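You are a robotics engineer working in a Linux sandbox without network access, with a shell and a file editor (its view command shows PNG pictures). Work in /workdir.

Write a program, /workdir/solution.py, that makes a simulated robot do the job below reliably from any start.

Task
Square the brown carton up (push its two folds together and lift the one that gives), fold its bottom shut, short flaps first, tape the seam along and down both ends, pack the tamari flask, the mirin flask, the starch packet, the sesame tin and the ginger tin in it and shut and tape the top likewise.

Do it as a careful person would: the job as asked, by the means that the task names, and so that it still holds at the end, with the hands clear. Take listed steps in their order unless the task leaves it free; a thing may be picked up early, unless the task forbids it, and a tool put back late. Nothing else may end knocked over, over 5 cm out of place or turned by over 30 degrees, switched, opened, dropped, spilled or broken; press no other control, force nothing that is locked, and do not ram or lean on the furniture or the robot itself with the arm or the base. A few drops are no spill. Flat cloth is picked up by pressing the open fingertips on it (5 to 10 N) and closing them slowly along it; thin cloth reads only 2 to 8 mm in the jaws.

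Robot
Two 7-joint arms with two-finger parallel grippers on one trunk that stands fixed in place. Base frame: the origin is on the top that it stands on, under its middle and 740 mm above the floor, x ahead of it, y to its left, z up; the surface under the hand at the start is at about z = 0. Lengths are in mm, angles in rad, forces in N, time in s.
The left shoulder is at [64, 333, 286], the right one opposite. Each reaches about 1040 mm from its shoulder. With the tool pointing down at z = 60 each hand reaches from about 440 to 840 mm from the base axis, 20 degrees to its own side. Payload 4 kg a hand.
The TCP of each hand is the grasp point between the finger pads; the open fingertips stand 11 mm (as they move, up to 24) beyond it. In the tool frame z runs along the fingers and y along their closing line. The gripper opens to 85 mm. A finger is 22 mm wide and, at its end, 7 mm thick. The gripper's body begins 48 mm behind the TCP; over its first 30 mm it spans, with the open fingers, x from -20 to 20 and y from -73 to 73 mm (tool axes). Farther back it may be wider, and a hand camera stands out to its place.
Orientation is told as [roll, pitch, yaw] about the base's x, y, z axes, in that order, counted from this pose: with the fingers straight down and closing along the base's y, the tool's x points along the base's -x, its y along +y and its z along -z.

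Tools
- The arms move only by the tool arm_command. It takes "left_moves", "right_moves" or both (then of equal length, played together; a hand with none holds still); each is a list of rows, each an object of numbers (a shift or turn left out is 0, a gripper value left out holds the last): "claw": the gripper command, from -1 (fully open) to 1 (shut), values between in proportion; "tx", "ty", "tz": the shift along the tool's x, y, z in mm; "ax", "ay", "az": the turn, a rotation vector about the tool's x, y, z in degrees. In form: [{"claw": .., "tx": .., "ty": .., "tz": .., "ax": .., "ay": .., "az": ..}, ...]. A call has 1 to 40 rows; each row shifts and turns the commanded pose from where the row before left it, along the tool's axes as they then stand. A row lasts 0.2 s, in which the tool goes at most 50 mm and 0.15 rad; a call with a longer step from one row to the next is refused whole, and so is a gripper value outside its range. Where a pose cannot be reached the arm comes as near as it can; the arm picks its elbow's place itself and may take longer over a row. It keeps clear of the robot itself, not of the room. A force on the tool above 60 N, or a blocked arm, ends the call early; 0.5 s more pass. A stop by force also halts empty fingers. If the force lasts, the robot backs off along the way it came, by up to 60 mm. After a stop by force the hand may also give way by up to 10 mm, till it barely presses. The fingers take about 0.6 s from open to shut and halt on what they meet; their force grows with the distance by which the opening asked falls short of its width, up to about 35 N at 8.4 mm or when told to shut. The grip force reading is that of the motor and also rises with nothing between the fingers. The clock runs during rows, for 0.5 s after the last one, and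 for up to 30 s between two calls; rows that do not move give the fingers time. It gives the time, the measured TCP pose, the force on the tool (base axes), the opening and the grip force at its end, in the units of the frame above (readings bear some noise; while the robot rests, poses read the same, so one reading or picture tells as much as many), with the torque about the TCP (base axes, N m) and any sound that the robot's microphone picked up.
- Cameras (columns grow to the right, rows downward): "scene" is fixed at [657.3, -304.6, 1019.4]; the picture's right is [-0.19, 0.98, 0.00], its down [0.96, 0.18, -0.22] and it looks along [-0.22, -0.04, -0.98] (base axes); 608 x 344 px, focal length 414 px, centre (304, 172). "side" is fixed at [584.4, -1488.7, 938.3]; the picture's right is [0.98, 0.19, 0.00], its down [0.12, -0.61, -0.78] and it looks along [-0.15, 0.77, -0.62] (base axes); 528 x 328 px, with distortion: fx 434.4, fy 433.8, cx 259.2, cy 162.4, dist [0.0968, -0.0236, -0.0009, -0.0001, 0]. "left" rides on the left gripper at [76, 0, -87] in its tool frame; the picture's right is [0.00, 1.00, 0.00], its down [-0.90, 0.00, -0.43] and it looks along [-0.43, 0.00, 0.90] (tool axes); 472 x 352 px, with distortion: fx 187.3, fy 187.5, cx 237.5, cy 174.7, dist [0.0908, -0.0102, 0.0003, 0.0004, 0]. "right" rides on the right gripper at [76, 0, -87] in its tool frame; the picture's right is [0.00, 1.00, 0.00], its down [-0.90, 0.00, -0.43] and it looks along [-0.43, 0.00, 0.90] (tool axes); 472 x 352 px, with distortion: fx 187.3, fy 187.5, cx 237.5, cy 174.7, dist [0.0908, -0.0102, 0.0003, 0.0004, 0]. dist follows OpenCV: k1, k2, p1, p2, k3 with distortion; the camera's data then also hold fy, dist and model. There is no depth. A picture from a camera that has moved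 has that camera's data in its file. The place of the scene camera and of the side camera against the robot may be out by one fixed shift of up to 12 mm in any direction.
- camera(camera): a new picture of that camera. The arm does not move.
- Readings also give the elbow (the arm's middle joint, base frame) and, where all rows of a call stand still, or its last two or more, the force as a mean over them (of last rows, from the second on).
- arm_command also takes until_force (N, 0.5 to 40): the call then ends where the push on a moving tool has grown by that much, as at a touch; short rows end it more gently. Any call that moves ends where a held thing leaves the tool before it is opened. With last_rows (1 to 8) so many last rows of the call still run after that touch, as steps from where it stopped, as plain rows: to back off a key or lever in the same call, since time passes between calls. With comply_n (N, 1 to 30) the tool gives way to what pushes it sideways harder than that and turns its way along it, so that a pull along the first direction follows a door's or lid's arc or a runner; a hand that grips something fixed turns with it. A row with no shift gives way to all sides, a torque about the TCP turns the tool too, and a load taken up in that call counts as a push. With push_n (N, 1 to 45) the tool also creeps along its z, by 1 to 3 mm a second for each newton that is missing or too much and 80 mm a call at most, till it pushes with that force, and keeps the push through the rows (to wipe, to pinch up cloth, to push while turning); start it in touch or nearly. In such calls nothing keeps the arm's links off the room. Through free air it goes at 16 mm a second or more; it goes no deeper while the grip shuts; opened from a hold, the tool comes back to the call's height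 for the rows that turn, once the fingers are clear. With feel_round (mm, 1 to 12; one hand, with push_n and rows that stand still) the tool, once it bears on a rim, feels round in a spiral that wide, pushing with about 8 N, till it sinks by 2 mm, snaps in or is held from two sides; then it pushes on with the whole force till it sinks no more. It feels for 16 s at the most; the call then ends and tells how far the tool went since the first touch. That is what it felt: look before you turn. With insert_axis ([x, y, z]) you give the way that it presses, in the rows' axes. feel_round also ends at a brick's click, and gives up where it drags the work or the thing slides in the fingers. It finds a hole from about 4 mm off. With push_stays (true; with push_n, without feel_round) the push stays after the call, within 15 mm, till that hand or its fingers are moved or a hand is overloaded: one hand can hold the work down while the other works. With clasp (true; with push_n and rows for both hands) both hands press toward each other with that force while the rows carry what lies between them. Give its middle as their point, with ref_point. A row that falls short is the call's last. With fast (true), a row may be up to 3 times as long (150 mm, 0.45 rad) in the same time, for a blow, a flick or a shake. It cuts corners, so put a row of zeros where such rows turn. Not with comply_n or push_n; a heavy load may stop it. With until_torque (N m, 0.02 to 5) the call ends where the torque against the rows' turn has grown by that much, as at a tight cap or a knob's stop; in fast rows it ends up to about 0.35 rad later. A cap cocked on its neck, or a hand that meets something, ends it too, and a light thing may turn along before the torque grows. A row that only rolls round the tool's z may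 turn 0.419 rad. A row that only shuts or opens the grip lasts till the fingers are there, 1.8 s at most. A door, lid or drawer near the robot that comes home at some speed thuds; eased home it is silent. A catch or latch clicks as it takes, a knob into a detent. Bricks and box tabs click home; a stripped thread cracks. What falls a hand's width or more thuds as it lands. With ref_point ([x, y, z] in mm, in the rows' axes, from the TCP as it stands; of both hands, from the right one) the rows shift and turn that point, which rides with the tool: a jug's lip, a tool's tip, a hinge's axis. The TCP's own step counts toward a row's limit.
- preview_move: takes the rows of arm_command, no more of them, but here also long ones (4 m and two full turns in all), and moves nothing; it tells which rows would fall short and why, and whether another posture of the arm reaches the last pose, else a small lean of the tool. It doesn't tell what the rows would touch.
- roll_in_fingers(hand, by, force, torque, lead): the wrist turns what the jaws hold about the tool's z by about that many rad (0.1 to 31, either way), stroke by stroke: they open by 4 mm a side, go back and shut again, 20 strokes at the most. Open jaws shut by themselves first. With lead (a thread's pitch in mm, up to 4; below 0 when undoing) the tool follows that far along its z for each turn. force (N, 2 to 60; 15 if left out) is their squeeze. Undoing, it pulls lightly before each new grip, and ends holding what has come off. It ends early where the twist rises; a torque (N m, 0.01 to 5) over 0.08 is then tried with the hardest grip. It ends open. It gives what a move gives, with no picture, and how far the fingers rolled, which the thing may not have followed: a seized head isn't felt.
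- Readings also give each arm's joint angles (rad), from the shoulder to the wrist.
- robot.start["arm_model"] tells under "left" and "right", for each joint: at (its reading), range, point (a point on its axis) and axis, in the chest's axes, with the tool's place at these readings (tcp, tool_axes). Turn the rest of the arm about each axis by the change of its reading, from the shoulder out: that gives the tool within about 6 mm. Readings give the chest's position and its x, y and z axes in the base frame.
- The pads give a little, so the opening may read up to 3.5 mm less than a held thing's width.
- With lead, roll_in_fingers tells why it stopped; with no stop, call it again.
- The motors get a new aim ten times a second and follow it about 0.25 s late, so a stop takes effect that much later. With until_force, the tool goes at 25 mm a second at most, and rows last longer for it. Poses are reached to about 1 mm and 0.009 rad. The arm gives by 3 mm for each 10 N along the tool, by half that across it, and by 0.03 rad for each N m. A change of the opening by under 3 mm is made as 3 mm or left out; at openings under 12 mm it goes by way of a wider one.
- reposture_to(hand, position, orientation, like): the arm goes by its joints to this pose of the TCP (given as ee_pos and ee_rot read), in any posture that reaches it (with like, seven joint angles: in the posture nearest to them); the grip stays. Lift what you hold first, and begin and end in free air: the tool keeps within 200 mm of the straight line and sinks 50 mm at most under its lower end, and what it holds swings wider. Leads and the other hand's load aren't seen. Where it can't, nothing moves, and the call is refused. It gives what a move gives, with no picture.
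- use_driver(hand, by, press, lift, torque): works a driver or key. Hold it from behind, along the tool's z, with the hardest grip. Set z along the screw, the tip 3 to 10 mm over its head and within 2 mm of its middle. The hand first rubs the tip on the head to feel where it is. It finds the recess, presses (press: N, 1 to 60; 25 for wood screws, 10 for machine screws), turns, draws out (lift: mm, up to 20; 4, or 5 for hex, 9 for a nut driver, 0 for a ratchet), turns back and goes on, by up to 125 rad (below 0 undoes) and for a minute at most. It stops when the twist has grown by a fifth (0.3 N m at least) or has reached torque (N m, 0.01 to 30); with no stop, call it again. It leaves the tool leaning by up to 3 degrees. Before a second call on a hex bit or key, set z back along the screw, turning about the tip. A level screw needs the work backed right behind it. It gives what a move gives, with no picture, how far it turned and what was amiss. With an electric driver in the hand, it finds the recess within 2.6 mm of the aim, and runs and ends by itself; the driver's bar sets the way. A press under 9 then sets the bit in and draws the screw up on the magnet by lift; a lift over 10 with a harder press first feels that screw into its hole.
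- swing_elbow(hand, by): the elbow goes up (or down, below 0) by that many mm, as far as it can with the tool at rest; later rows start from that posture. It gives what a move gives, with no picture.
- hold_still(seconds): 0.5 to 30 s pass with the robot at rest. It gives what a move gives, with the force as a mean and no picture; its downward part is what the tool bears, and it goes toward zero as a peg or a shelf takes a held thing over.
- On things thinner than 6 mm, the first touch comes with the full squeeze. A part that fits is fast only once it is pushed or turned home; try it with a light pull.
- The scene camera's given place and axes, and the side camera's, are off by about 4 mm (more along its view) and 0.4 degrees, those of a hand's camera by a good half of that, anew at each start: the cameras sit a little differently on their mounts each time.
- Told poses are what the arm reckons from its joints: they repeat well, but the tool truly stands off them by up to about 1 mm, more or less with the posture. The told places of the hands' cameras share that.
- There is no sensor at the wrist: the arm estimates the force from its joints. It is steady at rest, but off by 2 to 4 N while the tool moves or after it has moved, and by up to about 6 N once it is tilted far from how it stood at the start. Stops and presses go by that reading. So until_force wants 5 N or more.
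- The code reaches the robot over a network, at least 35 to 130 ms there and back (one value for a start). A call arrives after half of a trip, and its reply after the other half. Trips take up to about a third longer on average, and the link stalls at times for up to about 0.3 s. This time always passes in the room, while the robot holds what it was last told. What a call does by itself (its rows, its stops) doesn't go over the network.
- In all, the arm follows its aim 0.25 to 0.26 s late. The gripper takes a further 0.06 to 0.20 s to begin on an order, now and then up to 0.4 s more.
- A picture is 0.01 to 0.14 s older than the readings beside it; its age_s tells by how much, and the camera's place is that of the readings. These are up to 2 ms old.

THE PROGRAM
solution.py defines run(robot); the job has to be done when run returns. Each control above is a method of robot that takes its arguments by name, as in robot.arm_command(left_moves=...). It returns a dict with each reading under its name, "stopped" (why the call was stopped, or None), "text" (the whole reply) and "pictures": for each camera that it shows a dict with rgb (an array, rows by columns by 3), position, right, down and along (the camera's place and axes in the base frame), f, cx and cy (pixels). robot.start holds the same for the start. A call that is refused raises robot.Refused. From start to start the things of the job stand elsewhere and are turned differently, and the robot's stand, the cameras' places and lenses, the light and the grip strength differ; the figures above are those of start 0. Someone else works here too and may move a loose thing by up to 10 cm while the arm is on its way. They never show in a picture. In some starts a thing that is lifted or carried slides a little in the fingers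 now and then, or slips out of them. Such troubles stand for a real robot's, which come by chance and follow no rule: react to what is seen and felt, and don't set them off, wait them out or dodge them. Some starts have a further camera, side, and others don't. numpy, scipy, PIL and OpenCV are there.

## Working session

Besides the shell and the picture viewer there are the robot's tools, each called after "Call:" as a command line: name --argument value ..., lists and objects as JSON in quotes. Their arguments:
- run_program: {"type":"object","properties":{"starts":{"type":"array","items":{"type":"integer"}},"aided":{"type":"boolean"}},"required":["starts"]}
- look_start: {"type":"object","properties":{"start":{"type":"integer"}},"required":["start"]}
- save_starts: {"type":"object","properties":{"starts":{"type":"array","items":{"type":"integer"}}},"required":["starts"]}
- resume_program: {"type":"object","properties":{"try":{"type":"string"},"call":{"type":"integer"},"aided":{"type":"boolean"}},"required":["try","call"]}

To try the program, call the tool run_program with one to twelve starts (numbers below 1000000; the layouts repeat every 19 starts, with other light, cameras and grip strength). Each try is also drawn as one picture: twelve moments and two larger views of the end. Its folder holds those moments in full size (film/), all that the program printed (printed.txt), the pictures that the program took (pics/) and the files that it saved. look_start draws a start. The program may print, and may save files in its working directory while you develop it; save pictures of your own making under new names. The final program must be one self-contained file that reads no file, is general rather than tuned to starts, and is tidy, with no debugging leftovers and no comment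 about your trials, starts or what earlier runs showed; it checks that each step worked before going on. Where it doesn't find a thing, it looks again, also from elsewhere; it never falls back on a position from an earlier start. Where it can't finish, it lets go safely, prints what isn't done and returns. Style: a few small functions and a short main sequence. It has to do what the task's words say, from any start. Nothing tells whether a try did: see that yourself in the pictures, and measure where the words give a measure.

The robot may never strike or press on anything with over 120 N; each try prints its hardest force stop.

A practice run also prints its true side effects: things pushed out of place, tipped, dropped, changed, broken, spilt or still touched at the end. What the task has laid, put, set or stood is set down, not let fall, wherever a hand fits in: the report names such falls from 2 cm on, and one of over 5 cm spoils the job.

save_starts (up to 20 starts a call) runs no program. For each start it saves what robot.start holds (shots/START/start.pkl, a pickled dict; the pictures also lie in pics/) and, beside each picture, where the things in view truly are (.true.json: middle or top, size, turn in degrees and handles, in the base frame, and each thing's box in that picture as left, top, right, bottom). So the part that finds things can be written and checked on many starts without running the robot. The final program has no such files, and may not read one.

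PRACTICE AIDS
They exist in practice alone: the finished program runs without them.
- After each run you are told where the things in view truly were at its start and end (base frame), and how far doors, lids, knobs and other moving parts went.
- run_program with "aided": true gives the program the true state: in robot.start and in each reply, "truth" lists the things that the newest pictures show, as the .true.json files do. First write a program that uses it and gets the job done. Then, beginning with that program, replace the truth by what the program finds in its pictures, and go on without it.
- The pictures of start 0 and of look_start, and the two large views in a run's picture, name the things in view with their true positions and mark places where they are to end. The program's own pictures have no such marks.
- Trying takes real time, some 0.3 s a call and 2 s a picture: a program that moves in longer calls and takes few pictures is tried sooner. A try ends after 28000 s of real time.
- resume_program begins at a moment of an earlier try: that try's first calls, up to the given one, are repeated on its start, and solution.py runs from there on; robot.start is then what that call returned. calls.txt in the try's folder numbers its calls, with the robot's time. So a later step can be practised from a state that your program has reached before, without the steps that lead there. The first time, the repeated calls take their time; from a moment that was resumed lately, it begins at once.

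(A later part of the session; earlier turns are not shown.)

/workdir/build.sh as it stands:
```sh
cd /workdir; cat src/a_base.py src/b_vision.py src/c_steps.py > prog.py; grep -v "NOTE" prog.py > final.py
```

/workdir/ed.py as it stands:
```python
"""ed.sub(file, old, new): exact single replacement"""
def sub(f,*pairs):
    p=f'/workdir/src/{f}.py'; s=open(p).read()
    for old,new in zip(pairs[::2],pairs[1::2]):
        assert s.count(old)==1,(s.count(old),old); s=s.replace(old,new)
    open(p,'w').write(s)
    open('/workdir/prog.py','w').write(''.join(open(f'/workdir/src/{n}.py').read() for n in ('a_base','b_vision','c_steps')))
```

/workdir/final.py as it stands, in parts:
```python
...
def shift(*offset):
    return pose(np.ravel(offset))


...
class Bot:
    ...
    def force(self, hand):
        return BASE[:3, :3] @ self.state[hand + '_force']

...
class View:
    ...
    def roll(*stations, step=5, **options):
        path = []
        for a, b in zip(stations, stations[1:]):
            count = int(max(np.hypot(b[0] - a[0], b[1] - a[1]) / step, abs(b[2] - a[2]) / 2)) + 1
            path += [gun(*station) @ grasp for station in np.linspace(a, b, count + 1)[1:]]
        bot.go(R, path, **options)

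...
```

View /workdir/v/a.png

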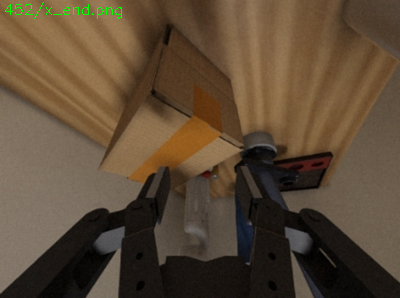

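```bash
cd /workdir; grep -n "offset" src/c_steps.py; grep -n "def tape" -A95 src/c_steps.py | sed -n 1,170p
```

```text
561:    offset = -bot.force(R) @ inward  # what the arm reads as a push while the roller is still in the air
562:    press = dict(push_n=float(np.clip(offset + 6, 7, 14)), insert_axis=(inward @ bot.goal[R][:3, :3]).tolist())
```

```bash
cd /workdir; sed -n 505,590p src/c_steps.py
```

```text
    """The tool's pose in the frame of the gun that it holds; the last one if the gun is not made out."""
    gun = locate_held_gun(bot.look(R), bot.tool(R) @ inv(GUN_GRASP))
    grasp = last if gun is None else inv(gun) @ bot.tool(R)
    check(grasp is not None and bot.width(R) > 18, 'the tape gun slipped in the fingers')
    return grasp


def stow_gun(bot):
    """Lay the gun down where it came from, or as near to that as the hand reaches."""
    if bot.carrying != 'tape gun':
        return
    place = bot.homes['tape gun'] if at_hand(bot.homes['tape gun']) else GUN_AT_HAND
    bot.goal[R] = bot.tool(R)
    if bot.goal[R][0, 3] < 520:
        bot.go(R, pose([520, 40, 300], blend(bot.goal[R], GUN_AIRBORNE, .4)[:3, :3]))
    bot.go(R, GUN_AIRBORNE)
    grasp = place @ gun_grasp(bot, GUN_GRASP)
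    bot.go(R, raised(grasp, 25))
    bot.feel(R, raised(grasp, -3), step=3)
    bot.carrying, bot.places['tape gun'] = None, place
    bot.grip(R, 55)
    bot.go(R, [backed(grasp, 60), toward_shoulder(raised(backed(grasp, 60), 120))])


def run_tape(bot):
    """Roll the tape up the far end, along the seam and down the near end, and cut it off."""
    def gun(x, z, slope):
        """The gun with its roller at x and z from the middle of the top, its handle raised by slope."""
        return box.frame @ shift(x, 0, box.top + z) @ turn(Y, slope) @ aim(0, -Y, x=X) @ shift(-ROLLER)

    def roll(*stations, step=5, **options):
        path = []
        for a, b in zip(stations, stations[1:]):
            count = int(max(np.hypot(b[0] - a[0], b[1] - a[1]) / step, abs(b[2] - a[2]) / 2)) + 1
            path += [gun(*station) @ grasp for station in np.linspace(a, b, count + 1)[1:]]
        bot.go(R, path, **options)

    box, hold = bot.box, partial(on_seam, bot.box)
    ready = gun(125, 60, 80) @ GUN_GRASP
    bot.go(R, [pose([420, 120, 380], blend(bot.goal[R], ready, .7)[:3, :3]), ready])
    grasp = gun_grasp(bot)
    roll((125, 60, 80), (127, 30, 82), (127, -TAIL, 82), step=20)
    roll((127, -TAIL, 82), (102, -TAIL, 82), step=3, wait=2)
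    roll((102, -TAIL, 82), (102, -6, 82))
    grasp = gun_grasp(bot, grasp)
    roll((102, -6, 82), (101, 4, 82), (97, 10, 82), (86, 10, 82), (80, 5, 82), (60, 4, 80))
    bot.go(L, [hold(-55, 0, 30), hold(40, 105, 70)], 85)
    grasp = gun_grasp(bot, grasp)
    roll((60, 4, 80), (-15, -1, 55))
    grasp = gun_grasp(bot, grasp)
    roll((-15, -1, 55), (-90, -4, 30.5))
    bot.go(L, [hold(45, 0, 30), hold(45, 0, -7)], step=15)
    roll((-90, -4, 30.5), (-132, -3, 30), step=4)
    box = box._replace(frame=box.frame @ shift(0, 6, 0))  # pressing turns the gun aside in the jaws
    roll((-132, -3, 30), (-132, -14, 30), (-122, -14, 30), step=4)
    inward = box.frame[:3, 0]
    offset = -bot.force(R) @ inward  # what the arm reads as a push while the roller is still in the air
    press = dict(push_n=float(np.clip(offset + 6, 7, 14)), insert_axis=(inward @ bot.goal[R][:3, :3]).tolist())
    bot.go(R, bot.goal[R], wait=7, **press)
    bot.go(R, raised(bot.goal[R], 14 - TAIL), step=4, **press)
    x, _, z = at(inv(box.frame) @ bot.goal[R] @ inv(grasp), ROLLER) - box.top * Z
    roll((x, z, 30), (x, z, 54))
    roll((x, z, 54), (x - 40, z, 54), (-170, 60, 50), step=20)
    bot.box = bot.box._replace(bare=48)
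    bot.go(L, hold(45, 40, 150), 85)


def seal(bot):
    """Fold the upper flaps, short ones first, and tape the seam."""
    if max(bot.box.flaps) < 15:
        shove(bot, WORK)
    if min(bot.box.flaps[:2]) < 45:
        fold_short_flaps(bot)
    (fold_long_flaps if min(bot.box.flaps[2:]) < 45 else press_long_flaps)(bot)
    held = bot.box
    check(min(find_box(bot, [R], flaps=(90,) * 4).flaps[2:]) > 75, 'a long flap is not shut')
    retry(fetch_gun, bot, hands=[R])
    hold_seam(bot, held, [-6])  # any stop of the other hand lets this one go slack
    run_tape(bot)
    retry(stow_gun, bot, hands=[R])
    box = find_box(bot)
    bot.travel(R, box.frame @ watch([-205, -80, box.top + 130], [-100, 0, box.top - 30], -Z, 15))
    check(min(box.flaps[2:]) > 65 and is_taped([bot.look(hand) for hand in HANDS], box),
          'the tape does not hold the seam')
```

```bash
cd /workdir; cat > e_tmp.py <<'EOF'
from ed import sub
sub('c_steps',
"""    box = box._replace(frame=box.frame @ shift(0, 6, 0))  # pressing turns the gun aside in the jaws
    roll((-132, -3, 30), (-132, -14, 30), (-122, -14, 30), step=4)
    inward = box.frame[:3, 0]
    offset = -bot.force(R) @ inward  # what the arm reads as a push while the roller is still in the air
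    press = dict(push_n=float(np.clip(offset + 6, 7, 14)), insert_axis=(inward @ bot.goal[R][:3, :3]).tolist())
""",
"""    inward = box.frame[:3, 0]
    offset = -bot.force(R) @ inward  # what the arm reads as a push while the roller is in the air
    box = box._replace(frame=box.frame @ shift(0, 6, 0))  # pressing turns the gun aside in the jaws
    roll((-132, -3, 30), (-132, -14, 30), (-122, -14, 30), step=4)
    press = dict(push_n=float(np.clip(offset + 6, 7, 12)),
                 insert_axis=(inward @ bot.goal[R][:3, :3]).tolist())
""")
EOF
python e_tmp.py; sh build.sh; cp final.py solution.py; awk 'length>110' solution.py; cp final.py final_v4.py; python -c "import solution; print('ok')"; python -m pyflakes solution.py 2>/dev/null; diff final_v3.py final_v4.py; wc -l solution.py
```

```text
ok
217a218,220
>     def force(self, hand):
>         return BASE[:3, :3] @ self.state[hand + '_force']
> 
995c998
<         bot.go(R, [on_short_flaps(23), on_short_flaps(-30)], step=20)
---
>         bot.go(R, [on_short_flaps(23), on_short_flaps(-20)], step=20)
1189c1192,1194
<     roll((102, -TAIL, 82), (102, -6, 82), (101, 4, 82), (97, 10, 82), (86, 10, 82), (80, 5, 82), (60, 4, 80))
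---
>     roll((102, -TAIL, 82), (102, -6, 82))
>     grasp = gun_grasp(bot, grasp)
>     roll((102, -6, 82), (101, 4, 82), (97, 10, 82), (86, 10, 82), (80, 5, 82), (60, 4, 80))
1196a1202,1203
>     inward = box.frame[:3, 0]
>     offset = -bot.force(R) @ inward  # what the arm reads as a push while the roller is in the air
1199c1206,1207
<     press = dict(push_n=7, insert_axis=(box.frame[:3, 0] @ bot.goal[R][:3, :3]).tolist())
---
>     press = dict(push_n=float(np.clip(offset + 6, 7, 12)),
>                  insert_axis=(inward @ bot.goal[R][:3, :3]).tolist())
1440 solution.py
```

Call:
run_program --starts '[454,455,456,457,458,459,460,461,462,463]'

```text
start 454: the program ran to its end; ended at 1047 s after 424 calls; force stops 0; side effects: none; picture: runs/126_start454/film.png
truly, at the start (base frame, mm): brown carton middle [480.0, -587.0, 2.0], turned -48.0 degrees; tamari flask middle [286.0, -540.0, 17.0], turned 83.0 degrees; brown carton inside top [448.0, -615.0, 74.0], turned -48.0 degrees; mirin flask middle [587.0, -422.0, 17.0], turned 13.0 degrees; starch packet middle [410.0, -423.0, 18.0], turned -167.0 degrees; sesame tin middle [374.0, -330.0, 19.0], turned 117.0 degrees; ginger tin middle [547.0, -342.0, 20.0], turned -149.0 degrees; brown carton left wall middle [460.0, -564.0, 8.0], turned to 2.0 degrees (shut 90.0, open 0.0); brown carton left bottom flap middle [400.0, -617.0, 8.0], turned to 0.0 degrees (shut 90.0, open 0.0); brown carton left top flap middle [519.0, -511.0, 8.0], turned to 0.0 degrees (shut 90.0, open 0.0); brown carton front bottom flap middle [417.0, -642.0, 2.0], turned to 0.0 degrees (shut 90.0, open 0.0); brown carton front top flap middle [542.0, -531.0, 2.0], turned to 0.0 degrees (shut 90.0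, open 0.0); carton leaflet middle [766.0, -337.0, 133.0], turned -46.0 degrees; brown carton back wall middle [572.0, -691.0, 11.0], turned to 178.0 degrees (shut 90.0, open 0.0)
truly, at the end (base frame, mm): brown carton middle [209.0, -59.0, 50.0], turned 75.0 degrees; tamari flask middle [306.0, 2.0, 24.0], turned -14.0 degrees; brown carton inside top [279.0, -78.0, 8.0], turned 75.0 degrees; mirin flask middle [297.0, -46.0, 24.0], turned 165.0 degrees; starch packet middle [275.0, -142.0, 25.0], turned -16.0 degrees; sesame tin middle [241.0, -75.0, 23.0], turned -167.0 degrees; ginger tin middle [312.0, -97.0, 25.0], turned -77.0 degrees; red tape gun middle [747.0, -777.0, 29.0], turned 51.0 degrees; brown carton right top flap middle [297.0, -13.0, 94.0], turned to 90.0 degrees (shut 90.0, open 0.0); chicken chunk middle [926.0, -905.0, 20.0], turned -163.0 degrees; chicken chunk middle [875.0, -956.0, 20.0], turned 135.0 degrees; skewer brace middle [998.0, -837.0, 7.0], turned 15.0 degrees; brown carton front top flap middle [244.0, -68.0, 98.0], turned to 90.3 degrees (shut 90.0, open 0.0); brown carton back top flap middle [314.0, -85.0, 98.0], turned to 90.3 degrees (shut 90.0, open 0.0); brown carton right wall middle [306.0, 22.0, 50.0], turned to 88.9 degrees (shut 90.0, open 0.0); brown carton left top flap middle [261.0, -140.0, 94.0], turned to 90.0 degrees (shut 90.0, open 0.0)
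truly, parts that move: brown carton left wall turns from 90 (shut) to 0 (open) degrees: 2 at the start, 2 to 134.5 on the way, 88.9 at the end; brown carton left bottom flap turns from 90 (shut) to 0 (open) degrees: 0 at the start, 0 to 132.9 on the way, 89.7 at the end; brown carton left top flap turns from 90 (shut) to 0 (open) degrees: 0 at the start, -1.3 to 128.5 on the way, 90 at the end; brown carton front bottom flap turns from 90 (shut) to 0 (open) degrees: 0 at the start, -3.4 to 90.4 on the way, 90 at the end; brown carton front top flap turns from 90 (shut) to 0 (open) degrees: 0 at the start, -52.9 to 91.1 on the way, 90.3 at the end; brown carton back wall turns from 90 (shut) to 0 (open) degrees: 178 at the start, 45.5 to 178 on the way, 91.1 at the end; brown carton back bottom flap turns from 90 (shut) to 0 (open) degrees: 0 at the start, -57.5 to 90.4 on the way, 90 at the end; brown carton back top flap turns from 90 (shut) to 0 (open) degrees: 0 at the start, -55.8 to 90.4 on the way, 90.3 at the end
Trying again: the sesame tin is not between the fingers.
The carton is packed and taped shut.

start 455: the program ran to its end; ended at 1133 s after 460 calls; force stops 0; side effects: none; picture: runs/126_start455/film.png
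truly, at the start (base frame, mm): tamari flask middle [237.0, -413.0, 17.0], turned 150.0 degrees; brown carton inside top [408.0, -634.0, 74.0], turned -52.0 degrees; mirin flask middle [381.0, -211.0, 17.0], turned 37.0 degrees; starch packet middle [357.0, -341.0, 18.0], turned 128.0 degrees; sesame tin middle [365.0, -467.0, 19.0], turned -164.0 degrees; ginger tin middle [445.0, -323.0, 20.0], turned 79.0 degrees; brown carton left wall middle [422.0, -584.0, 8.0], turned to 2.0 degrees (shut 90.0, open 0.0); brown carton left top flap middle [485.0, -534.0, 8.0], turned to 0.0 degrees (shut 90.0, open 0.0); brown carton left bottom flap middle [359.0, -634.0, 8.0], turned to 0.0 degrees (shut 90.0, open 0.0); brown carton front top flap middle [506.0, -555.0, 2.0], turned to 0.0 degrees (shut 90.0, open 0.0); brown carton front bottom flap middle [375.0, -660.0, 2.0], turned to 0.0 degrees (shut 90.0, open 0.0); brown carton back wall middle [528.0, -717.0, 11.0], turned to 178.0 degrees (shut 90.0, open 0.0); brown carton back top flap middle [593.0, -665.0, 11.0], turned to 0.0 degrees (shut 90.0, open 0.0); brown carton back bottom flap middle [462.0, -769.0, 11.0], turned to 0.0 degrees (shut 90.0, open 0.0); carton leaflet middle [706.0, -290.0, 133.0], turned -53.0 degrees
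truly, at the end (base frame, mm): brown carton middle [205.0, -58.0, 50.0], turned 75.0 degrees; tamari flask middle [293.0, 2.0, 24.0], turned -8.0 degrees; mirin flask middle [292.0, -45.0, 24.0], turned 165.0 degrees; starch packet middle [266.0, -149.0, 25.0], turned -15.0 degrees; sesame tin middle [236.0, -78.0, 24.0], turned -76.0 degrees; ginger tin middle [309.0, -95.0, 25.0], turned 179.0 degrees; red tape gun middle [758.0, -713.0, 29.0], turned 47.0 degrees; brown carton right top flap middle [292.0, -12.0, 94.0], turned to 90.0 degrees (shut 90.0, open 0.0); chicken chunk middle [891.0, -870.0, 20.0], turned -163.0 degrees; skewer brace middle [963.0, -802.0, 7.0], turned 15.0 degrees; brown carton front top flap middle [240.0, -67.0, 98.0], turned to 90.3 degrees (shut 90.0, open 0.0); brown carton back top flap middle [310.0, -85.0, 98.0], turned to 90.3 degrees (shut 90.0, open 0.0); chicken chunk middle [840.0, -921.0, 20.0], turned 135.0 degrees; brown carton right wall middle [301.0, 22.0, 50.0], turned to 89.5 degrees (shut 90.0, open 0.0); steel skewer middle [1021.0, -864.0, 90.0], turned -45.0 degrees; brown carton left top flap middle [257.0, -140.0, 94.0], turned to 90.0 degrees (shut 90.0, open 0.0)
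truly, parts that move: brown carton left wall turns from 90 (shut) to 0 (open) degrees: 2 at the start, 2 to 134.9 on the way, 89.5 at the end; brown carton left top flap turns from 90 (shut) to 0 (open) degrees: 0 at the start, -1.4 to 130.9 on the way, 90 at the end; brown carton left bottom flap turns from 90 (shut) to 0 (open) degrees: 0 at the start, 0 to 129.6 on the way, 89.7 at the end; brown carton front top flap turns from 90 (shut) to 0 (open) degrees: 0 at the start, -53 to 90.6 on the way, 90.3 at the end; brown carton front bottom flap turns from 90 (shut) to 0 (open) degrees: 0 at the start, -2.8 to 90.4 on the way, 90 at the end; brown carton back wall turns from 90 (shut) to 0 (open) degrees: 178 at the start, 45.1 to 178 on the way, 90.5 at the end; brown carton back top flap turns from 90 (shut) to 0 (open) degrees: 0 at the start, -56.6 to 90.3 on the way, 90.3 at the end; brown carton back bottom flap turns from 90 (shut) to 0 (open) degrees: 0 at the start, -60.6 to 90.4 on the way, 90 at the end
Trying again: stopped in row 2 (right hand): the held thing left the tool; the commanded pose is now the measured one.
Trying again: the sesame tin is not between the fingers.
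The carton is packed and taped shut.

start 456: the program ran to its end; ended at 495 s after 216 calls; force stops 0; side effects: none; picture: runs/126_start456/film.png
truly, at the start (base frame, mm): brown carton middle [523.0, -475.0, 2.0], turned -57.0 degrees; tamari flask middle [268.0, -482.0, 17.0], turned 43.0 degrees; brown carton inside top [488.0, -498.0, 74.0], turned -57.0 degrees; mirin flask middle [250.0, -356.0, 17.0], turned -156.0 degrees; starch packet middle [463.0, -264.0, 18.0], turned 158.0 degrees; sesame tin middle [423.0, -347.0, 19.0], turned 56.0 degrees; ginger tin middle [330.0, -392.0, 20.0], turned -159.0 degrees; brown carton left bottom flap middle [440.0, -493.0, 8.0], turned to 0.0 degrees (shut 90.0, open 0.0); brown carton front bottom flap middle [453.0, -520.0, 2.0], turned to 0.0 degrees (shut 90.0, open 0.0); brown carton left wall middle [507.0, -449.0, 8.0], turned to 2.0 degrees (shut 90.0, open 0.0); brown carton left top flap middle [574.0, -406.0, 8.0], turned to 0.0 degrees (shut 90.0, open 0.0); brown carton front top flap middle [594.0, -429.0, 2.0], turned to 0.0 degrees (shut 90.0, open 0.0); brown carton back bottom flap middle [528.0, -638.0, 11.0], turned to 0.0 degrees (shut 90.0, open 0.0); brown carton back wall middle [599.0, -592.0, 11.0], turned to 178.0 degrees (shut 90.0, open 0.0); brown carton back top flap middle [669.0, -547.0, 11.0], turned to 0.0 degrees (shut 90.0, open 0.0); carton leaflet middle [702.0, -287.0, 133.0], turned -45.0 degrees
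truly, at the end (base frame, mm): brown carton middle [279.0, -80.0, 119.0], turned -83.0 degrees; tamari flask middle [268.0, -482.0, 17.0], turned 43.0 degrees; brown carton inside top [350.0, -71.0, 161.0], turned -83.0 degrees; mirin flask middle [250.0, -356.0, 17.0], turned -156.0 degrees; starch packet middle [463.0, -264.0, 18.0], turned 158.0 degrees; sesame tin middle [423.0, -347.0, 19.0], turned 56.0 degrees; ginger tin middle [330.0, -392.0, 20.0], turned -159.0 degrees; brown carton front bottom flap middle [278.0, -80.0, 203.0], turned to -1.4 degrees (shut 90.0, open 0.0); brown carton right bottom flap middle [360.0, -142.0, 175.0], turned to 71.0 degrees (shut 90.0, open 0.0); brown carton left bottom flap middle [341.0, -8.0, 174.0], turned to 72.9 degrees (shut 90.0, open 0.0); brown carton back bottom flap middle [446.0, -67.0, 194.0], turned to -42.3 degrees (shut 90.0, open 0.0); brown carton right wall middle [362.0, -176.0, 119.0], turned to 87.1 degrees (shut 90.0, open 0.0); brown carton left wall middle [339.0, 27.0, 119.0], turned to 87.1 degrees (shut 90.0, open 0.0); brown carton back wall middle [422.0, -70.0, 119.0], turned to 92.9 degrees (shut 90.0, open 0.0); brown carton right top flap middle [362.0, -176.0, 39.0], turned to 0.3 degrees (shut 90.0, open 0.0); brown carton front top flap middle [279.0, -79.0, 35.0], turned to 0.5 degrees (shut 90.0, open 0.0)
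truly, parts that move: brown carton left bottom flap turns from 90 (shut) to 0 (open) degrees: 0 at the start, -1 to 131.6 on the way, 72.9 at the end; brown carton front bottom flap turns from 90 (shut) to 0 (open) degrees: 0 at the start, -4.1 to 1.9 on the way, -1.4 at the end; brown carton left wall turns from 90 (shut) to 0 (open) degrees: 2 at the start, 2 to 131.9 on the way, 87.1 at the end; brown carton left top flap turns from 90 (shut) to 0 (open) degrees: 0 at the start, -0.2 to 0 on the way, -0.2 at the end; brown carton front top flap turns from 90 (shut) to 0 (open) degrees: 0 at the start, -0.4 to 1.5 on the way, 0.5 at the end; brown carton back bottom flap turns from 90 (shut) to 0 (open) degrees: 0 at the start, -83.7 to 0.4 on the way, -42.3 at the end; brown carton back wall turns from 90 (shut) to 0 (open) degrees: 178 at the start, 48.1 to 178 on the way, 92.9 at the end; brown carton back top flap turns from 90 (shut) to 0 (open) degrees: 0 at the start, -1.4 to 4.6 on the way, 4.6 at the end
Trying again: the flap slid off the finger.
Trying again: the flap is not between the fingers.
Trying again: a long flap is not shut.
Trying again: the left arm finds no way.
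Trying again: the left arm finds no way.
Stopped: the left arm finds no way. Not done: shutting and taping its bottom, turning it over, packing it, shutting and taping its top, putting the tape gun back.

start 457: the program ran to its end; ended at 1055 s after 420 calls; force stops 0; side effects: none; picture: runs/126_start457/film.png
truly, at the start (base frame, mm): tamari flask middle [279.0, -423.0, 17.0], turned 156.0 degrees; brown carton inside top [406.0, -619.0, 74.0], turned -30.0 degrees; mirin flask middle [372.0, -335.0, 17.0], turned 154.0 degrees; starch packet middle [532.0, -375.0, 18.0], turned -147.0 degrees; sesame tin middle [458.0, -278.0, 19.0], turned -152.0 degrees; ginger tin middle [243.0, -510.0, 20.0], turned 68.0 degrees; brown carton left wall middle [402.0, -568.0, 8.0], turned to 2.0 degrees (shut 90.0, open 0.0); brown carton left bottom flap middle [361.0, -636.0, 8.0], turned to 0.0 degrees (shut 90.0, open 0.0); brown carton front bottom flap middle [385.0, -655.0, 2.0], turned to 0.0 degrees (shut 90.0, open 0.0); brown carton back wall middle [548.0, -654.0, 11.0], turned to 178.0 degrees (shut 90.0, open 0.0); brown carton left top flap middle [442.0, -499.0, 8.0], turned to 0.0 degrees (shut 90.0, open 0.0); brown carton front top flap middle [470.0, -511.0, 2.0], turned to 0.0 degrees (shut 90.0, open 0.0); brown carton back bottom flap middle [505.0, -726.0, 11.0], turned to 0.0 degrees (shut 90.0, open 0.0); brown carton back top flap middle [591.0, -582.0, 11.0], turned to 0.0 degrees (shut 90.0, open 0.0); brown carton right bottom flap middle [533.0, -738.0, 4.0], turned to -0.0 degrees (shut 90.0, open 0.0); carton leaflet middle [691.0, -279.0, 133.0], turned -49.0 degrees
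truly, at the end (base frame, mm): brown carton middle [210.0, -57.0, 50.0], turned 75.0 degrees; tamari flask middle [305.0, 5.0, 24.0], turned -14.0 degrees; brown carton inside top [279.0, -75.0, 8.0], turned 75.0 degrees; mirin flask middle [293.0, -43.0, 24.0], turned -14.0 degrees; starch packet middle [271.0, -149.0, 25.0], turned -14.0 degrees; sesame tin middle [240.0, -79.0, 24.0], turned -76.0 degrees; ginger tin middle [312.0, -97.0, 25.0], turned -169.0 degrees; red tape gun middle [702.0, -726.0, 29.0], turned 45.0 degrees; brown carton right top flap middle [296.0, -11.0, 94.0], turned to 90.0 degrees (shut 90.0, open 0.0); chicken chunk middle [891.0, -870.0, 20.0], turned -163.0 degrees; chicken chunk middle [840.0, -921.0, 20.0], turned 135.0 degrees; brown carton front top flap middle [244.0, -66.0, 98.0], turned to 90.3 degrees (shut 90.0, open 0.0); brown carton back top flap middle [314.0, -83.0, 98.0], turned to 90.3 degrees (shut 90.0, open 0.0); skewer brace middle [963.0, -802.0, 7.0], turned 15.0 degrees; brown carton right wall middle [305.0, 24.0, 50.0], turned to 89.4 degrees (shut 90.0, open 0.0); brown carton left top flap middle [262.0, -139.0, 94.0], turned to 90.0 degrees (shut 90.0, open 0.0)
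truly, parts that move: brown carton left wall turns from 90 (shut) to 0 (open) degrees: 2 at the start, 2 to 134.2 on the way, 89.4 at the end; brown carton left bottom flap turns from 90 (shut) to 0 (open) degrees: 0 at the start, 0 to 130.9 on the way, 89.7 at the end; brown carton front bottom flap turns from 90 (shut) to 0 (open) degrees: 0 at the start, -3.1 to 90.4 on the way, 90 at the end; brown carton back wall turns from 90 (shut) to 0 (open) degrees: 178 at the start, 45.8 to 178 on the way, 90.6 at the end; brown carton left top flap turns from 90 (shut) to 0 (open) degrees: 0 at the start, -0.7 to 129.5 on the way, 90 at the end; brown carton front top flap turns from 90 (shut) to 0 (open) degrees: 0 at the start, -52.6 to 91.3 on the way, 90.3 at the end; brown carton back bottom flap turns from 90 (shut) to 0 (open) degrees: 0 at the start, -59.9 to 90.3 on the way, 90 at the end; brown carton back top flap turns from 90 (shut) to 0 (open) degrees: 0 at the start, -56.3 to 90.3 on the way, 90.3 at the end
The carton is packed and taped shut.

start 458: the program ran to its end; ended at 1073 s after 423 calls; force stops 0; side effects: none; picture: runs/126_start458/film.png
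truly, at the start (base frame, mm): brown carton middle [477.0, -697.0, 2.0], turned -41.0 degrees; tamari flask middle [335.0, -547.0, 17.0], turned -66.0 degrees; brown carton inside top [450.0, -728.0, 74.0], turned -41.0 degrees; mirin flask middle [315.0, -410.0, 17.0], turned 115.0 degrees; starch packet middle [429.0, -491.0, 18.0], turned 138.0 degrees; sesame tin middle [404.0, -359.0, 19.0], turned 169.0 degrees; ginger tin middle [549.0, -486.0, 20.0], turned 151.0 degrees; brown carton left top flap middle [507.0, -616.0, 8.0], turned to 0.0 degrees (shut 90.0, open 0.0); brown carton left wall middle [455.0, -677.0, 8.0], turned to 2.0 degrees (shut 90.0, open 0.0); brown carton front top flap middle [532.0, -633.0, 2.0], turned to 0.0 degrees (shut 90.0, open 0.0); brown carton left bottom flap middle [402.0, -737.0, 8.0], turned to 0.0 degrees (shut 90.0, open 0.0); brown carton front bottom flap middle [422.0, -760.0, 2.0], turned to 0.0 degrees (shut 90.0, open 0.0); carton leaflet middle [765.0, -362.0, 133.0], turned -43.0 degrees; brown carton back top flap middle [638.0, -725.0, 11.0], turned to 0.0 degrees (shut 90.0, open 0.0)
truly, at the end (base frame, mm): brown carton middle [209.0, -56.0, 50.0], turned 74.0 degrees; tamari flask middle [306.0, 4.0, 24.0], turned 165.0 degrees; brown carton inside top [278.0, -76.0, 8.0], turned 74.0 degrees; mirin flask middle [293.0, -45.0, 24.0], turned -16.0 degrees; starch packet middle [270.0, -141.0, 25.0], turned -17.0 degrees; sesame tin middle [241.0, -76.0, 24.0], turned -108.0 degrees; ginger tin middle [316.0, -94.0, 24.0], turned -99.0 degrees; red tape gun middle [819.0, -756.0, 29.0], turned 51.0 degrees; brown carton right top flap middle [298.0, -11.0, 94.0], turned to 90.0 degrees (shut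 90.0, open 0.0); brown carton front top flap middle [244.0, -66.0, 98.0], turned to 90.3 degrees (shut 90.0, open 0.0); brown carton back top flap middle [314.0, -83.0, 98.0], turned to 90.3 degrees (shut 90.0, open 0.0); skewer brace middle [1033.0, -872.0, 7.0], turned 15.0 degrees; chicken chunk middle [962.0, -940.0, 20.0], turned -163.0 degrees; brown carton right wall middle [307.0, 23.0, 50.0], turned to 88.5 degrees (shut 90.0, open 0.0); chicken chunk middle [911.0, -991.0, 20.0], turned 135.0 degrees; brown carton left top flap middle [260.0, -138.0, 94.0], turned to 90.0 degrees (shut 90.0, open 0.0)
truly, parts that move: brown carton left top flap turns from 90 (shut) to 0 (open) degrees: 0 at the start, -0.7 to 129 on the way, 90 at the end; brown carton left wall turns from 90 (shut) to 0 (open) degrees: 2 at the start, 2 to 134.9 on the way, 88.5 at the end; brown carton front top flap turns from 90 (shut) to 0 (open) degrees: 0 at the start, -52 to 91 on the way, 90.3 at the end; brown carton left bottom flap turns from 90 (shut) to 0 (open) degrees: 0 at the start, 0 to 130.9 on the way, 89.7 at the end; brown carton front bottom flap turns from 90 (shut) to 0 (open) degrees: 0 at the start, -2.8 to 90.4 on the way, 90 at the end; brown carton back top flap turns from 90 (shut) to 0 (open) degrees: 0 at the start, -54.6 to 90.3 on the way, 90.3 at the end; brown carton back wall turns from 90 (shut) to 0 (open) degrees: 178 at the start, 45.1 to 178 on the way, 91.5 at the end; brown carton back bottom flap turns from 90 (shut) to 0 (open) degrees: 0 at the start, -60 to 90.3 on the way, 90 at the end
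Trying again: the sesame tin is not between the fingers.
The carton is packed and taped shut.

start 459: the program ran to its end; ended at 1089 s after 424 calls; force stops 0; side effects: none; picture: runs/126_start459/film.png
truly, at the start (base frame, mm): brown carton middle [422.0, -502.0, 2.0], turned -53.0 degrees; tamari flask middle [211.0, -491.0, 17.0], turned -105.0 degrees; brown carton inside top [389.0, -527.0, 74.0], turned -53.0 degrees; mirin flask middle [281.0, -375.0, 17.0], turned -45.0 degrees; starch packet middle [331.0, -287.0, 18.0], turned 30.0 degrees; sesame tin middle [398.0, -211.0, 19.0], turned -22.0 degrees; ginger tin middle [503.0, -323.0, 20.0], turned -163.0 degrees; brown carton back wall middle [506.0, -614.0, 11.0], turned to 178.0 degrees (shut 90.0, open 0.0); brown carton back bottom flap middle [439.0, -664.0, 11.0], turned to 0.0 degrees (shut 90.0, open 0.0); brown carton right wall middle [524.0, -639.0, 4.0], turned to 2.0 degrees (shut 90.0, open 0.0); brown carton front bottom flap middle [355.0, -552.0, 2.0], turned to 0.0 degrees (shut 90.0, open 0.0); brown carton right bottom flap middle [460.0, -686.0, 4.0], turned to -0.0 degrees (shut 90.0, open 0.0); brown carton left wall middle [404.0, -478.0, 8.0], turned to 2.0 degrees (shut 90.0, open 0.0); brown carton left bottom flap middle [340.0, -526.0, 8.0], turned to 0.0 degrees (shut 90.0, open 0.0); brown carton back top flap middle [573.0, -564.0, 11.0], turned to 0.0 degrees (shut 90.0, open 0.0); brown carton right top flap middle [588.0, -591.0, 4.0], turned to -0.0 degrees (shut 90.0, open 0.0)
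truly, at the end (base frame, mm): brown carton middle [207.0, -55.0, 50.0], turned 74.0 degrees; tamari flask middle [299.0, -2.0, 24.0], turned 168.0 degrees; mirin flask middle [287.0, -42.0, 24.0], turned 165.0 degrees; starch packet middle [268.0, -148.0, 25.0], turned 165.0 degrees; sesame tin middle [239.0, -72.0, 23.0], turned 125.0 degrees; ginger tin middle [310.0, -92.0, 25.0], turned -86.0 degrees; red tape gun middle [701.0, -665.0, 29.0], turned 45.0 degrees; brown carton right top flap middle [296.0, -10.0, 94.0], turned to 90.0 degrees (shut 90.0, open 0.0); chicken chunk middle [856.0, -834.0, 20.0], turned -163.0 degrees; skewer brace middle [927.0, -766.0, 7.0], turned 15.0 degrees; brown carton front top flap middle [241.0, -65.0, 98.0], turned to 90.3 degrees (shut 90.0, open 0.0); brown carton back top flap middle [312.0, -81.0, 98.0], turned to 90.3 degrees (shut 90.0, open 0.0); chicken chunk middle [805.0, -885.0, 20.0], turned 135.0 degrees; brown carton right wall middle [305.0, 25.0, 50.0], turned to 88.3 degrees (shut 90.0, open 0.0); brown carton left top flap middle [258.0, -137.0, 94.0], turned to 90.0 degrees (shut 90.0, open 0.0); steel skewer middle [986.0, -829.0, 90.0], turned -45.0 degrees
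truly, parts that move: brown carton back wall turns from 90 (shut) to 0 (open) degrees: 178 at the start, 45.2 to 178 on the way, 91.7 at the end; brown carton back bottom flap turns from 90 (shut) to 0 (open) degrees: 0 at the start, -59.9 to 90.3 on the way, 90 at the end; brown carton right wall turns from 90 (shut) to 0 (open) degrees: 2 at the start, 2 to 134.8 on the way, 88.3 at the end; brown carton front bottom flap turns from 90 (shut) to 0 (open) degrees: 0 at the start, -3.1 to 90.4 on the way, 90 at the end; brown carton right bottom flap turns from 90 (shut) to 0 (open) degrees: -0 at the start, -0 to 129.5 on the way, 89.7 at the end; brown carton left wall turns from 90 (shut) to 0 (open) degrees: 2 at the start, 2 to 134.8 on the way, 88.3 at the end; brown carton left bottom flap turns from 90 (shut) to 0 (open) degrees: 0 at the start, 0 to 131.6 on the way, 89.7 at the end; brown carton back top flap turns from 90 (shut) to 0 (open) degrees: 0 at the start, -52.5 to 90.3 on the way, 90.3 at the end
Trying again: the fingers met something on the way to the mirin flask.
The carton is packed and taped shut.

start 460: the program ran to its end; ended at 1103 s after 421 calls; force stops 0; side effects: none; picture: runs/126_start460/film.png
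truly, at the start (base frame, mm): brown carton middle [454.0, -555.0, 2.0], turned -73.0 degrees; tamari flask middle [310.0, -435.0, 17.0], turned 111.0 degrees; brown carton inside top [414.0, -567.0, 74.0], turned -73.0 degrees; mirin flask middle [536.0, -387.0, 17.0], turned 154.0 degrees; starch packet middle [414.0, -185.0, 18.0], turned -86.0 degrees; sesame tin middle [356.0, -309.0, 19.0], turned -48.0 degrees; ginger tin middle [440.0, -330.0, 20.0], turned -47.0 degrees; brown carton left bottom flap middle [369.0, -549.0, 8.0], turned to 0.0 degrees (shut 90.0, open 0.0); brown carton left wall middle [445.0, -526.0, 8.0], turned to 2.0 degrees (shut 90.0, open 0.0); brown carton front bottom flap middle [374.0, -579.0, 2.0], turned to 0.0 degrees (shut 90.0, open 0.0); brown carton left top flap middle [522.0, -503.0, 8.0], turned to 0.0 degrees (shut 90.0, open 0.0); brown carton back bottom flap middle [414.0, -713.0, 11.0], turned to 0.0 degrees (shut 90.0, open 0.0); brown carton front top flap middle [534.0, -531.0, 2.0], turned to 0.0 degrees (shut 90.0, open 0.0); brown carton back wall middle [494.0, -689.0, 11.0], turned to 178.0 degrees (shut 90.0, open 0.0); brown carton right bottom flap middle [426.0, -741.0, 4.0], turned to -0.0 degrees (shut 90.0, open 0.0); brown carton right wall middle [503.0, -718.0, 4.0], turned to 2.0 degrees (shut 90.0, open 0.0)
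truly, at the end (base frame, mm): brown carton middle [207.0, -59.0, 50.0], turned 77.0 degrees; tamari flask middle [301.0, 2.0, 24.0], turned -15.0 degrees; brown carton inside top [277.0, -75.0, 8.0], turned 77.0 degrees; mirin flask middle [287.0, -45.0, 24.0], turned -14.0 degrees; starch packet middle [268.0, -151.0, 25.0], turned 166.0 degrees; sesame tin middle [239.0, -80.0, 24.0], turned 15.0 degrees; ginger tin middle [310.0, -98.0, 25.0], turned 14.0 degrees; red tape gun middle [752.0, -696.0, 29.0], turned 45.0 degrees; brown carton right top flap middle [291.0, -12.0, 94.0], turned to 90.0 degrees (shut 90.0, open 0.0); chicken chunk middle [891.0, -870.0, 20.0], turned -163.0 degrees; skewer brace middle [963.0, -802.0, 7.0], turned 15.0 degrees; brown carton front top flap middle [242.0, -67.0, 98.0], turned to 90.3 degrees (shut 90.0, open 0.0); brown carton back top flap middle [311.0, -87.0, 98.0], turned to 90.3 degrees (shut 90.0, open 0.0); carton leaflet middle [830.0, -379.0, 133.0], turned -46.0 degrees; chicken chunk middle [840.0, -921.0, 20.0], turned 135.0 degrees; brown carton right wall middle [300.0, 22.0, 50.0], turned to 91.2 degrees (shut 90.0, open 0.0)
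truly, parts that move: brown carton left bottom flap turns from 90 (shut) to 0 (open) degrees: 0 at the start, 0 to 130.9 on the way, 89.7 at the end; brown carton left wall turns from 90 (shut) to 0 (open) degrees: 2 at the start, 2 to 134.9 on the way, 91.2 at the end; brown carton front bottom flap turns from 90 (shut) to 0 (open) degrees: 0 at the start, -3 to 90.4 on the way, 90 at the end; brown carton left top flap turns from 90 (shut) to 0 (open) degrees: 0 at the start, -0.6 to 130.3 on the way, 90 at the end; brown carton back bottom flap turns from 90 (shut) to 0 (open) degrees: 0 at the start, -60.7 to 90.3 on the way, 90 at the end; brown carton front top flap turns from 90 (shut) to 0 (open) degrees: 0 at the start, -52.9 to 91 on the way, 90.3 at the end; brown carton back wall turns from 90 (shut) to 0 (open) degrees: 178 at the start, 45.1 to 178 on the way, 88.8 at the end; brown carton right bottom flap turns from 90 (shut) to 0 (open) degrees: -0 at the start, -0 to 130 on the way, 89.7 at the end
The carton is packed and taped shut.

start 461: the program ran to its end; ended at 1073 s after 421 calls; force stops 0; side effects: none; picture: runs/126_start461/film.png
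truly, at the start (base frame, mm): tamari flask middle [261.0, -511.0, 17.0], turned -32.0 degrees; brown carton inside top [409.0, -588.0, 74.0], turned -45.0 degrees; mirin flask middle [419.0, -318.0, 17.0], turned -132.0 degrees; starch packet middle [351.0, -393.0, 18.0], turned 141.0 degrees; sesame tin middle [409.0, -222.0, 19.0], turned -140.0 degrees; ginger tin middle [354.0, -294.0, 20.0], turned 160.0 degrees; brown carton left wall middle [418.0, -537.0, 8.0], turned to 2.0 degrees (shut 90.0, open 0.0); brown carton left bottom flap middle [361.0, -593.0, 8.0], turned to 0.0 degrees (shut 90.0, open 0.0); brown carton left top flap middle [474.0, -480.0, 8.0], turned to 0.0 degrees (shut 90.0, open 0.0); brown carton front bottom flap middle [380.0, -617.0, 2.0], turned to 0.0 degrees (shut 90.0, open 0.0); brown carton front top flap middle [498.0, -499.0, 2.0], turned to 0.0 degrees (shut 90.0, open 0.0); brown carton back wall middle [538.0, -657.0, 11.0], turned to 178.0 degrees (shut 90.0, open 0.0); brown carton back bottom flap middle [479.0, -716.0, 11.0], turned to 0.0 degrees (shut 90.0, open 0.0); brown carton back top flap middle [597.0, -598.0, 11.0], turned to 0.0 degrees (shut 90.0, open 0.0); brown carton right wall middle [559.0, -678.0, 4.0], turned to 2.0 degrees (shut 90.0, open 0.0); carton leaflet middle [771.0, -325.0, 133.0], turned -45.0 degrees
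truly, at the end (base frame, mm): brown carton middle [208.0, -57.0, 50.0], turned 74.0 degrees; tamari flask middle [308.0, 4.0, 24.0], turned 165.0 degrees; brown carton inside top [278.0, -76.0, 8.0], turned 74.0 degrees; mirin flask middle [292.0, -43.0, 24.0], turned -15.0 degrees; starch packet middle [271.0, -139.0, 25.0], turned -15.0 degrees; sesame tin middle [236.0, -74.0, 24.0], turned -76.0 degrees; ginger tin middle [311.0, -93.0, 24.0], turned -127.0 degrees; red tape gun middle [713.0, -774.0, 29.0], turned 45.0 degrees; chicken chunk middle [891.0, -870.0, 20.0], turned -163.0 degrees; chicken chunk middle [840.0, -921.0, 20.0], turned 135.0 degrees; brown carton right top flap middle [296.0, -11.0, 94.0], turned to 90.0 degrees (shut 90.0, open 0.0); skewer brace middle [963.0, -802.0, 7.0], turned 15.0 degrees; brown carton front top flap middle [243.0, -66.0, 98.0], turned to 90.3 degrees (shut 90.0, open 0.0); brown carton back top flap middle [313.0, -83.0, 98.0], turned to 90.3 degrees (shut 90.0, open 0.0); chicken chunk middle [942.0, -921.0, 20.0], turned -116.0 degrees; brown carton right wall middle [305.0, 23.0, 50.0], turned to 88.9 degrees (shut 90.0, open 0.0)
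truly, parts that move: brown carton left wall turns from 90 (shut) to 0 (open) degrees: 2 at the start, 2 to 134.3 on the way, 88.9 at the end; brown carton left bottom flap turns from 90 (shut) to 0 (open) degrees: 0 at the start, 0 to 129.9 on the way, 89.7 at the end; brown carton left top flap turns from 90 (shut) to 0 (open) degrees: 0 at the start, -0.6 to 129.9 on the way, 90 at the end; brown carton front bottom flap turns from 90 (shut) to 0 (open) degrees: 0 at the start, -2.5 to 90.4 on the way, 90 at the end; brown carton front top flap turns from 90 (shut) to 0 (open) degrees: 0 at the start, -52.3 to 90.8 on the way, 90.3 at the end; brown carton back wall turns from 90 (shut) to 0 (open) degrees: 178 at the start, 45.7 to 178 on the way, 91.1 at the end; brown carton back bottom flap turns from 90 (shut) to 0 (open) degrees: 0 at the start, -60.9 to 90.4 on the way, 90 at the end; brown carton back top flap turns from 90 (shut) to 0 (open) degrees: 0 at the start, -54.4 to 90.3 on the way, 90.3 at the end
The carton is packed and taped shut.

start 462: the program ran to its end; ended at 1054 s after 409 calls; force stops 0; side effects: none; picture: runs/126_start462/film.png
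truly, at the start (base frame, mm): brown carton middle [472.0, -557.0, 2.0], turned 41.0 degrees; tamari flask middle [251.0, -516.0, 17.0], turned -25.0 degrees; brown carton inside top [500.0, -589.0, 74.0], turned 41.0 degrees; mirin flask middle [324.0, -426.0, 17.0], turned 67.0 degrees; starch packet middle [461.0, -280.0, 18.0], turned -63.0 degrees; sesame tin middle [282.0, -327.0, 19.0], turned -79.0 degrees; ginger tin middle [411.0, -368.0, 20.0], turned 96.0 degrees; brown carton left top flap middle [397.0, -516.0, 8.0], turned to 0.0 degrees (shut 90.0, open 0.0); brown carton front top flap middle [417.0, -494.0, 2.0], turned to 0.0 degrees (shut 90.0, open 0.0); brown carton back top flap middle [523.0, -402.0, 11.0], turned to 0.0 degrees (shut 90.0, open 0.0); brown carton left wall middle [450.0, -577.0, 8.0], turned to 2.0 degrees (shut 90.0, open 0.0); brown carton back wall middle [578.0, -465.0, 11.0], turned to 178.0 degrees (shut 90.0, open 0.0); brown carton right top flap middle [548.0, -385.0, 4.0], turned to -0.0 degrees (shut 90.0, open 0.0); brown carton left bottom flap middle [502.0, -637.0, 8.0], turned to 0.0 degrees (shut 90.0, open 0.0); brown carton front bottom flap middle [528.0, -620.0, 2.0], turned to 0.0 degrees (shut 90.0, open 0.0); brown carton back bottom flap middle [633.0, -528.0, 11.0], turned to 0.0 degrees (shut 90.0, open 0.0)
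truly, at the end (base frame, mm): brown carton middle [207.0, -58.0, 50.0], turned 75.0 degrees; tamari flask middle [303.0, 2.0, 24.0], turned 165.0 degrees; brown carton inside top [277.0, -76.0, 8.0], turned 75.0 degrees; mirin flask middle [290.0, -46.0, 24.0], turned 165.0 degrees; starch packet middle [266.0, -150.0, 25.0], turned 165.0 degrees; sesame tin middle [241.0, -76.0, 23.0], turned -25.0 degrees; ginger tin middle [310.0, -96.0, 25.0], turned 178.0 degrees; red tape gun middle [722.0, -680.0, 29.0], turned 35.0 degrees; brown carton right top flap middle [293.0, -13.0, 94.0], turned to 90.0 degrees (shut 90.0, open 0.0); brown carton front top flap middle [242.0, -67.0, 98.0], turned to 90.3 degrees (shut 90.0, open 0.0); brown carton back top flap middle [312.0, -86.0, 98.0], turned to 90.3 degrees (shut 90.0, open 0.0); chicken chunk middle [891.0, -870.0, 20.0], turned -163.0 degrees; skewer brace middle [963.0, -802.0, 7.0], turned 15.0 degrees; brown carton right wall middle [302.0, 22.0, 50.0], turned to 90.3 degrees (shut 90.0, open 0.0); chicken chunk middle [840.0, -921.0, 20.0], turned 135.0 degrees; brown carton left top flap middle [260.0, -141.0, 94.0], turned to 90.0 degrees (shut 90.0, open 0.0)
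truly, parts that move: brown carton left top flap turns from 90 (shut) to 0 (open) degrees: 0 at the start, -0.3 to 129.4 on the way, 90 at the end; brown carton front top flap turns from 90 (shut) to 0 (open) degrees: 0 at the start, -52.1 to 90.4 on the way, 90.3 at the end; brown carton back top flap turns from 90 (shut) to 0 (open) degrees: 0 at the start, -55.5 to 90.3 on the way, 90.3 at the end; brown carton left wall turns from 90 (shut) to 0 (open) degrees: 2 at the start, 2 to 134.6 on the way, 90.3 at the end; brown carton back wall turns from 90 (shut) to 0 (open) degrees: 178 at the start, 45.4 to 178 on the way, 89.7 at the end; brown carton right top flap turns from 90 (shut) to 0 (open) degrees: -0 at the start, -0.4 to 130.6 on the way, 90 at the end; brown carton left bottom flap turns from 90 (shut) to 0 (open) degrees: 0 at the start, 0 to 128.8 on the way, 89.7 at the end; brown carton front bottom flap turns from 90 (shut) to 0 (open) degrees: 0 at the start, -2.6 to 90.4 on the way, 90 at the end
The carton is packed and taped shut.

start 463: the program ran to its end; ended at 1054 s after 406 calls; force stops 0; side effects: none; picture: runs/126_start463/film.png
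truly, at the start (base frame, mm): tamari flask middle [227.0, -487.0, 17.0], turned -42.0 degrees; brown carton inside top [409.0, -588.0, 74.0], turned -45.0 degrees; mirin flask middle [280.0, -434.0, 17.0], turned -49.0 degrees; starch packet middle [335.0, -376.0, 18.0], turned -40.0 degrees; sesame tin middle [484.0, -279.0, 19.0], turned 156.0 degrees; ginger tin middle [515.0, -415.0, 20.0], turned 119.0 degrees; brown carton left bottom flap middle [361.0, -593.0, 8.0], turned to 0.0 degrees (shut 90.0, open 0.0); brown carton front bottom flap middle [380.0, -617.0, 2.0], turned to 0.0 degrees (shut 90.0, open 0.0); brown carton left wall middle [418.0, -537.0, 8.0], turned to 2.0 degrees (shut 90.0, open 0.0); brown carton back bottom flap middle [479.0, -716.0, 11.0], turned to 0.0 degrees (shut 90.0, open 0.0); brown carton back wall middle [538.0, -657.0, 11.0], turned to 178.0 degrees (shut 90.0, open 0.0); brown carton left top flap middle [474.0, -480.0, 8.0], turned to 0.0 degrees (shut 90.0, open 0.0); brown carton front top flap middle [498.0, -499.0, 2.0], turned to 0.0 degrees (shut 90.0, open 0.0); brown carton back top flap middle [597.0, -598.0, 11.0], turned to 0.0 degrees (shut 90.0, open 0.0); red tape gun middle [710.0, -774.0, 29.0], turned 45.0 degrees
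truly, at the end (base frame, mm): brown carton middle [208.0, -58.0, 50.0], turned 76.0 degrees; tamari flask middle [306.0, 4.0, 24.0], turned 166.0 degrees; brown carton inside top [277.0, -76.0, 8.0], turned 76.0 degrees; mirin flask middle [290.0, -44.0, 24.0], turned 166.0 degrees; starch packet middle [268.0, -149.0, 25.0], turned 166.0 degrees; sesame tin middle [237.0, -76.0, 24.0], turned -133.0 degrees; ginger tin middle [310.0, -93.0, 25.0], turned -164.0 degrees; red tape gun middle [713.0, -773.0, 29.0], turned 45.0 degrees; chicken chunk middle [891.0, -870.0, 20.0], turned -163.0 degrees; chicken chunk middle [840.0, -921.0, 20.0], turned 135.0 degrees; brown carton right top flap middle [294.0, -11.0, 94.0], turned to 90.0 degrees (shut 90.0, open 0.0); skewer brace middle [963.0, -802.0, 7.0], turned 15.0 degrees; brown carton front top flap middle [242.0, -67.0, 98.0], turned to 90.3 degrees (shut 90.0, open 0.0); brown carton back top flap middle [313.0, -84.0, 98.0], turned to 90.3 degrees (shut 90.0, open 0.0); chicken chunk middle [942.0, -921.0, 20.0], turned -116.0 degrees; brown carton right wall middle [303.0, 23.0, 50.0], turned to 89.4 degrees (shut 90.0, open 0.0)
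truly, parts that move: brown carton left bottom flap turns from 90 (shut) to 0 (open) degrees: 0 at the start, 0 to 130.9 on the way, 89.7 at the end; brown carton front bottom flap turns from 90 (shut) to 0 (open) degrees: 0 at the start, -2.7 to 90.4 on the way, 90 at the end; brown carton left wall turns from 90 (shut) to 0 (open) degrees: 2 at the start, 2 to 134.8 on the way, 89.4 at the end; brown carton back bottom flap turns from 90 (shut) to 0 (open) degrees: 0 at the start, -60.8 to 90.3 on the way, 90 at the end; brown carton back wall turns from 90 (shut) to 0 (open) degrees: 178 at the start, 45.2 to 178 on the way, 90.6 at the end; brown carton left top flap turns from 90 (shut) to 0 (open) degrees: 0 at the start, -0.9 to 128.7 on the way, 90 at the end; brown carton front top flap turns from 90 (shut) to 0 (open) degrees: 0 at the start, -52.6 to 90.4 on the way, 90.3 at the end; brown carton back top flap turns from 90 (shut) to 0 (open) degrees: 0 at the start, -55.2 to 90.3 on the way, 90.3 at the end
The carton is packed and taped shut.
```

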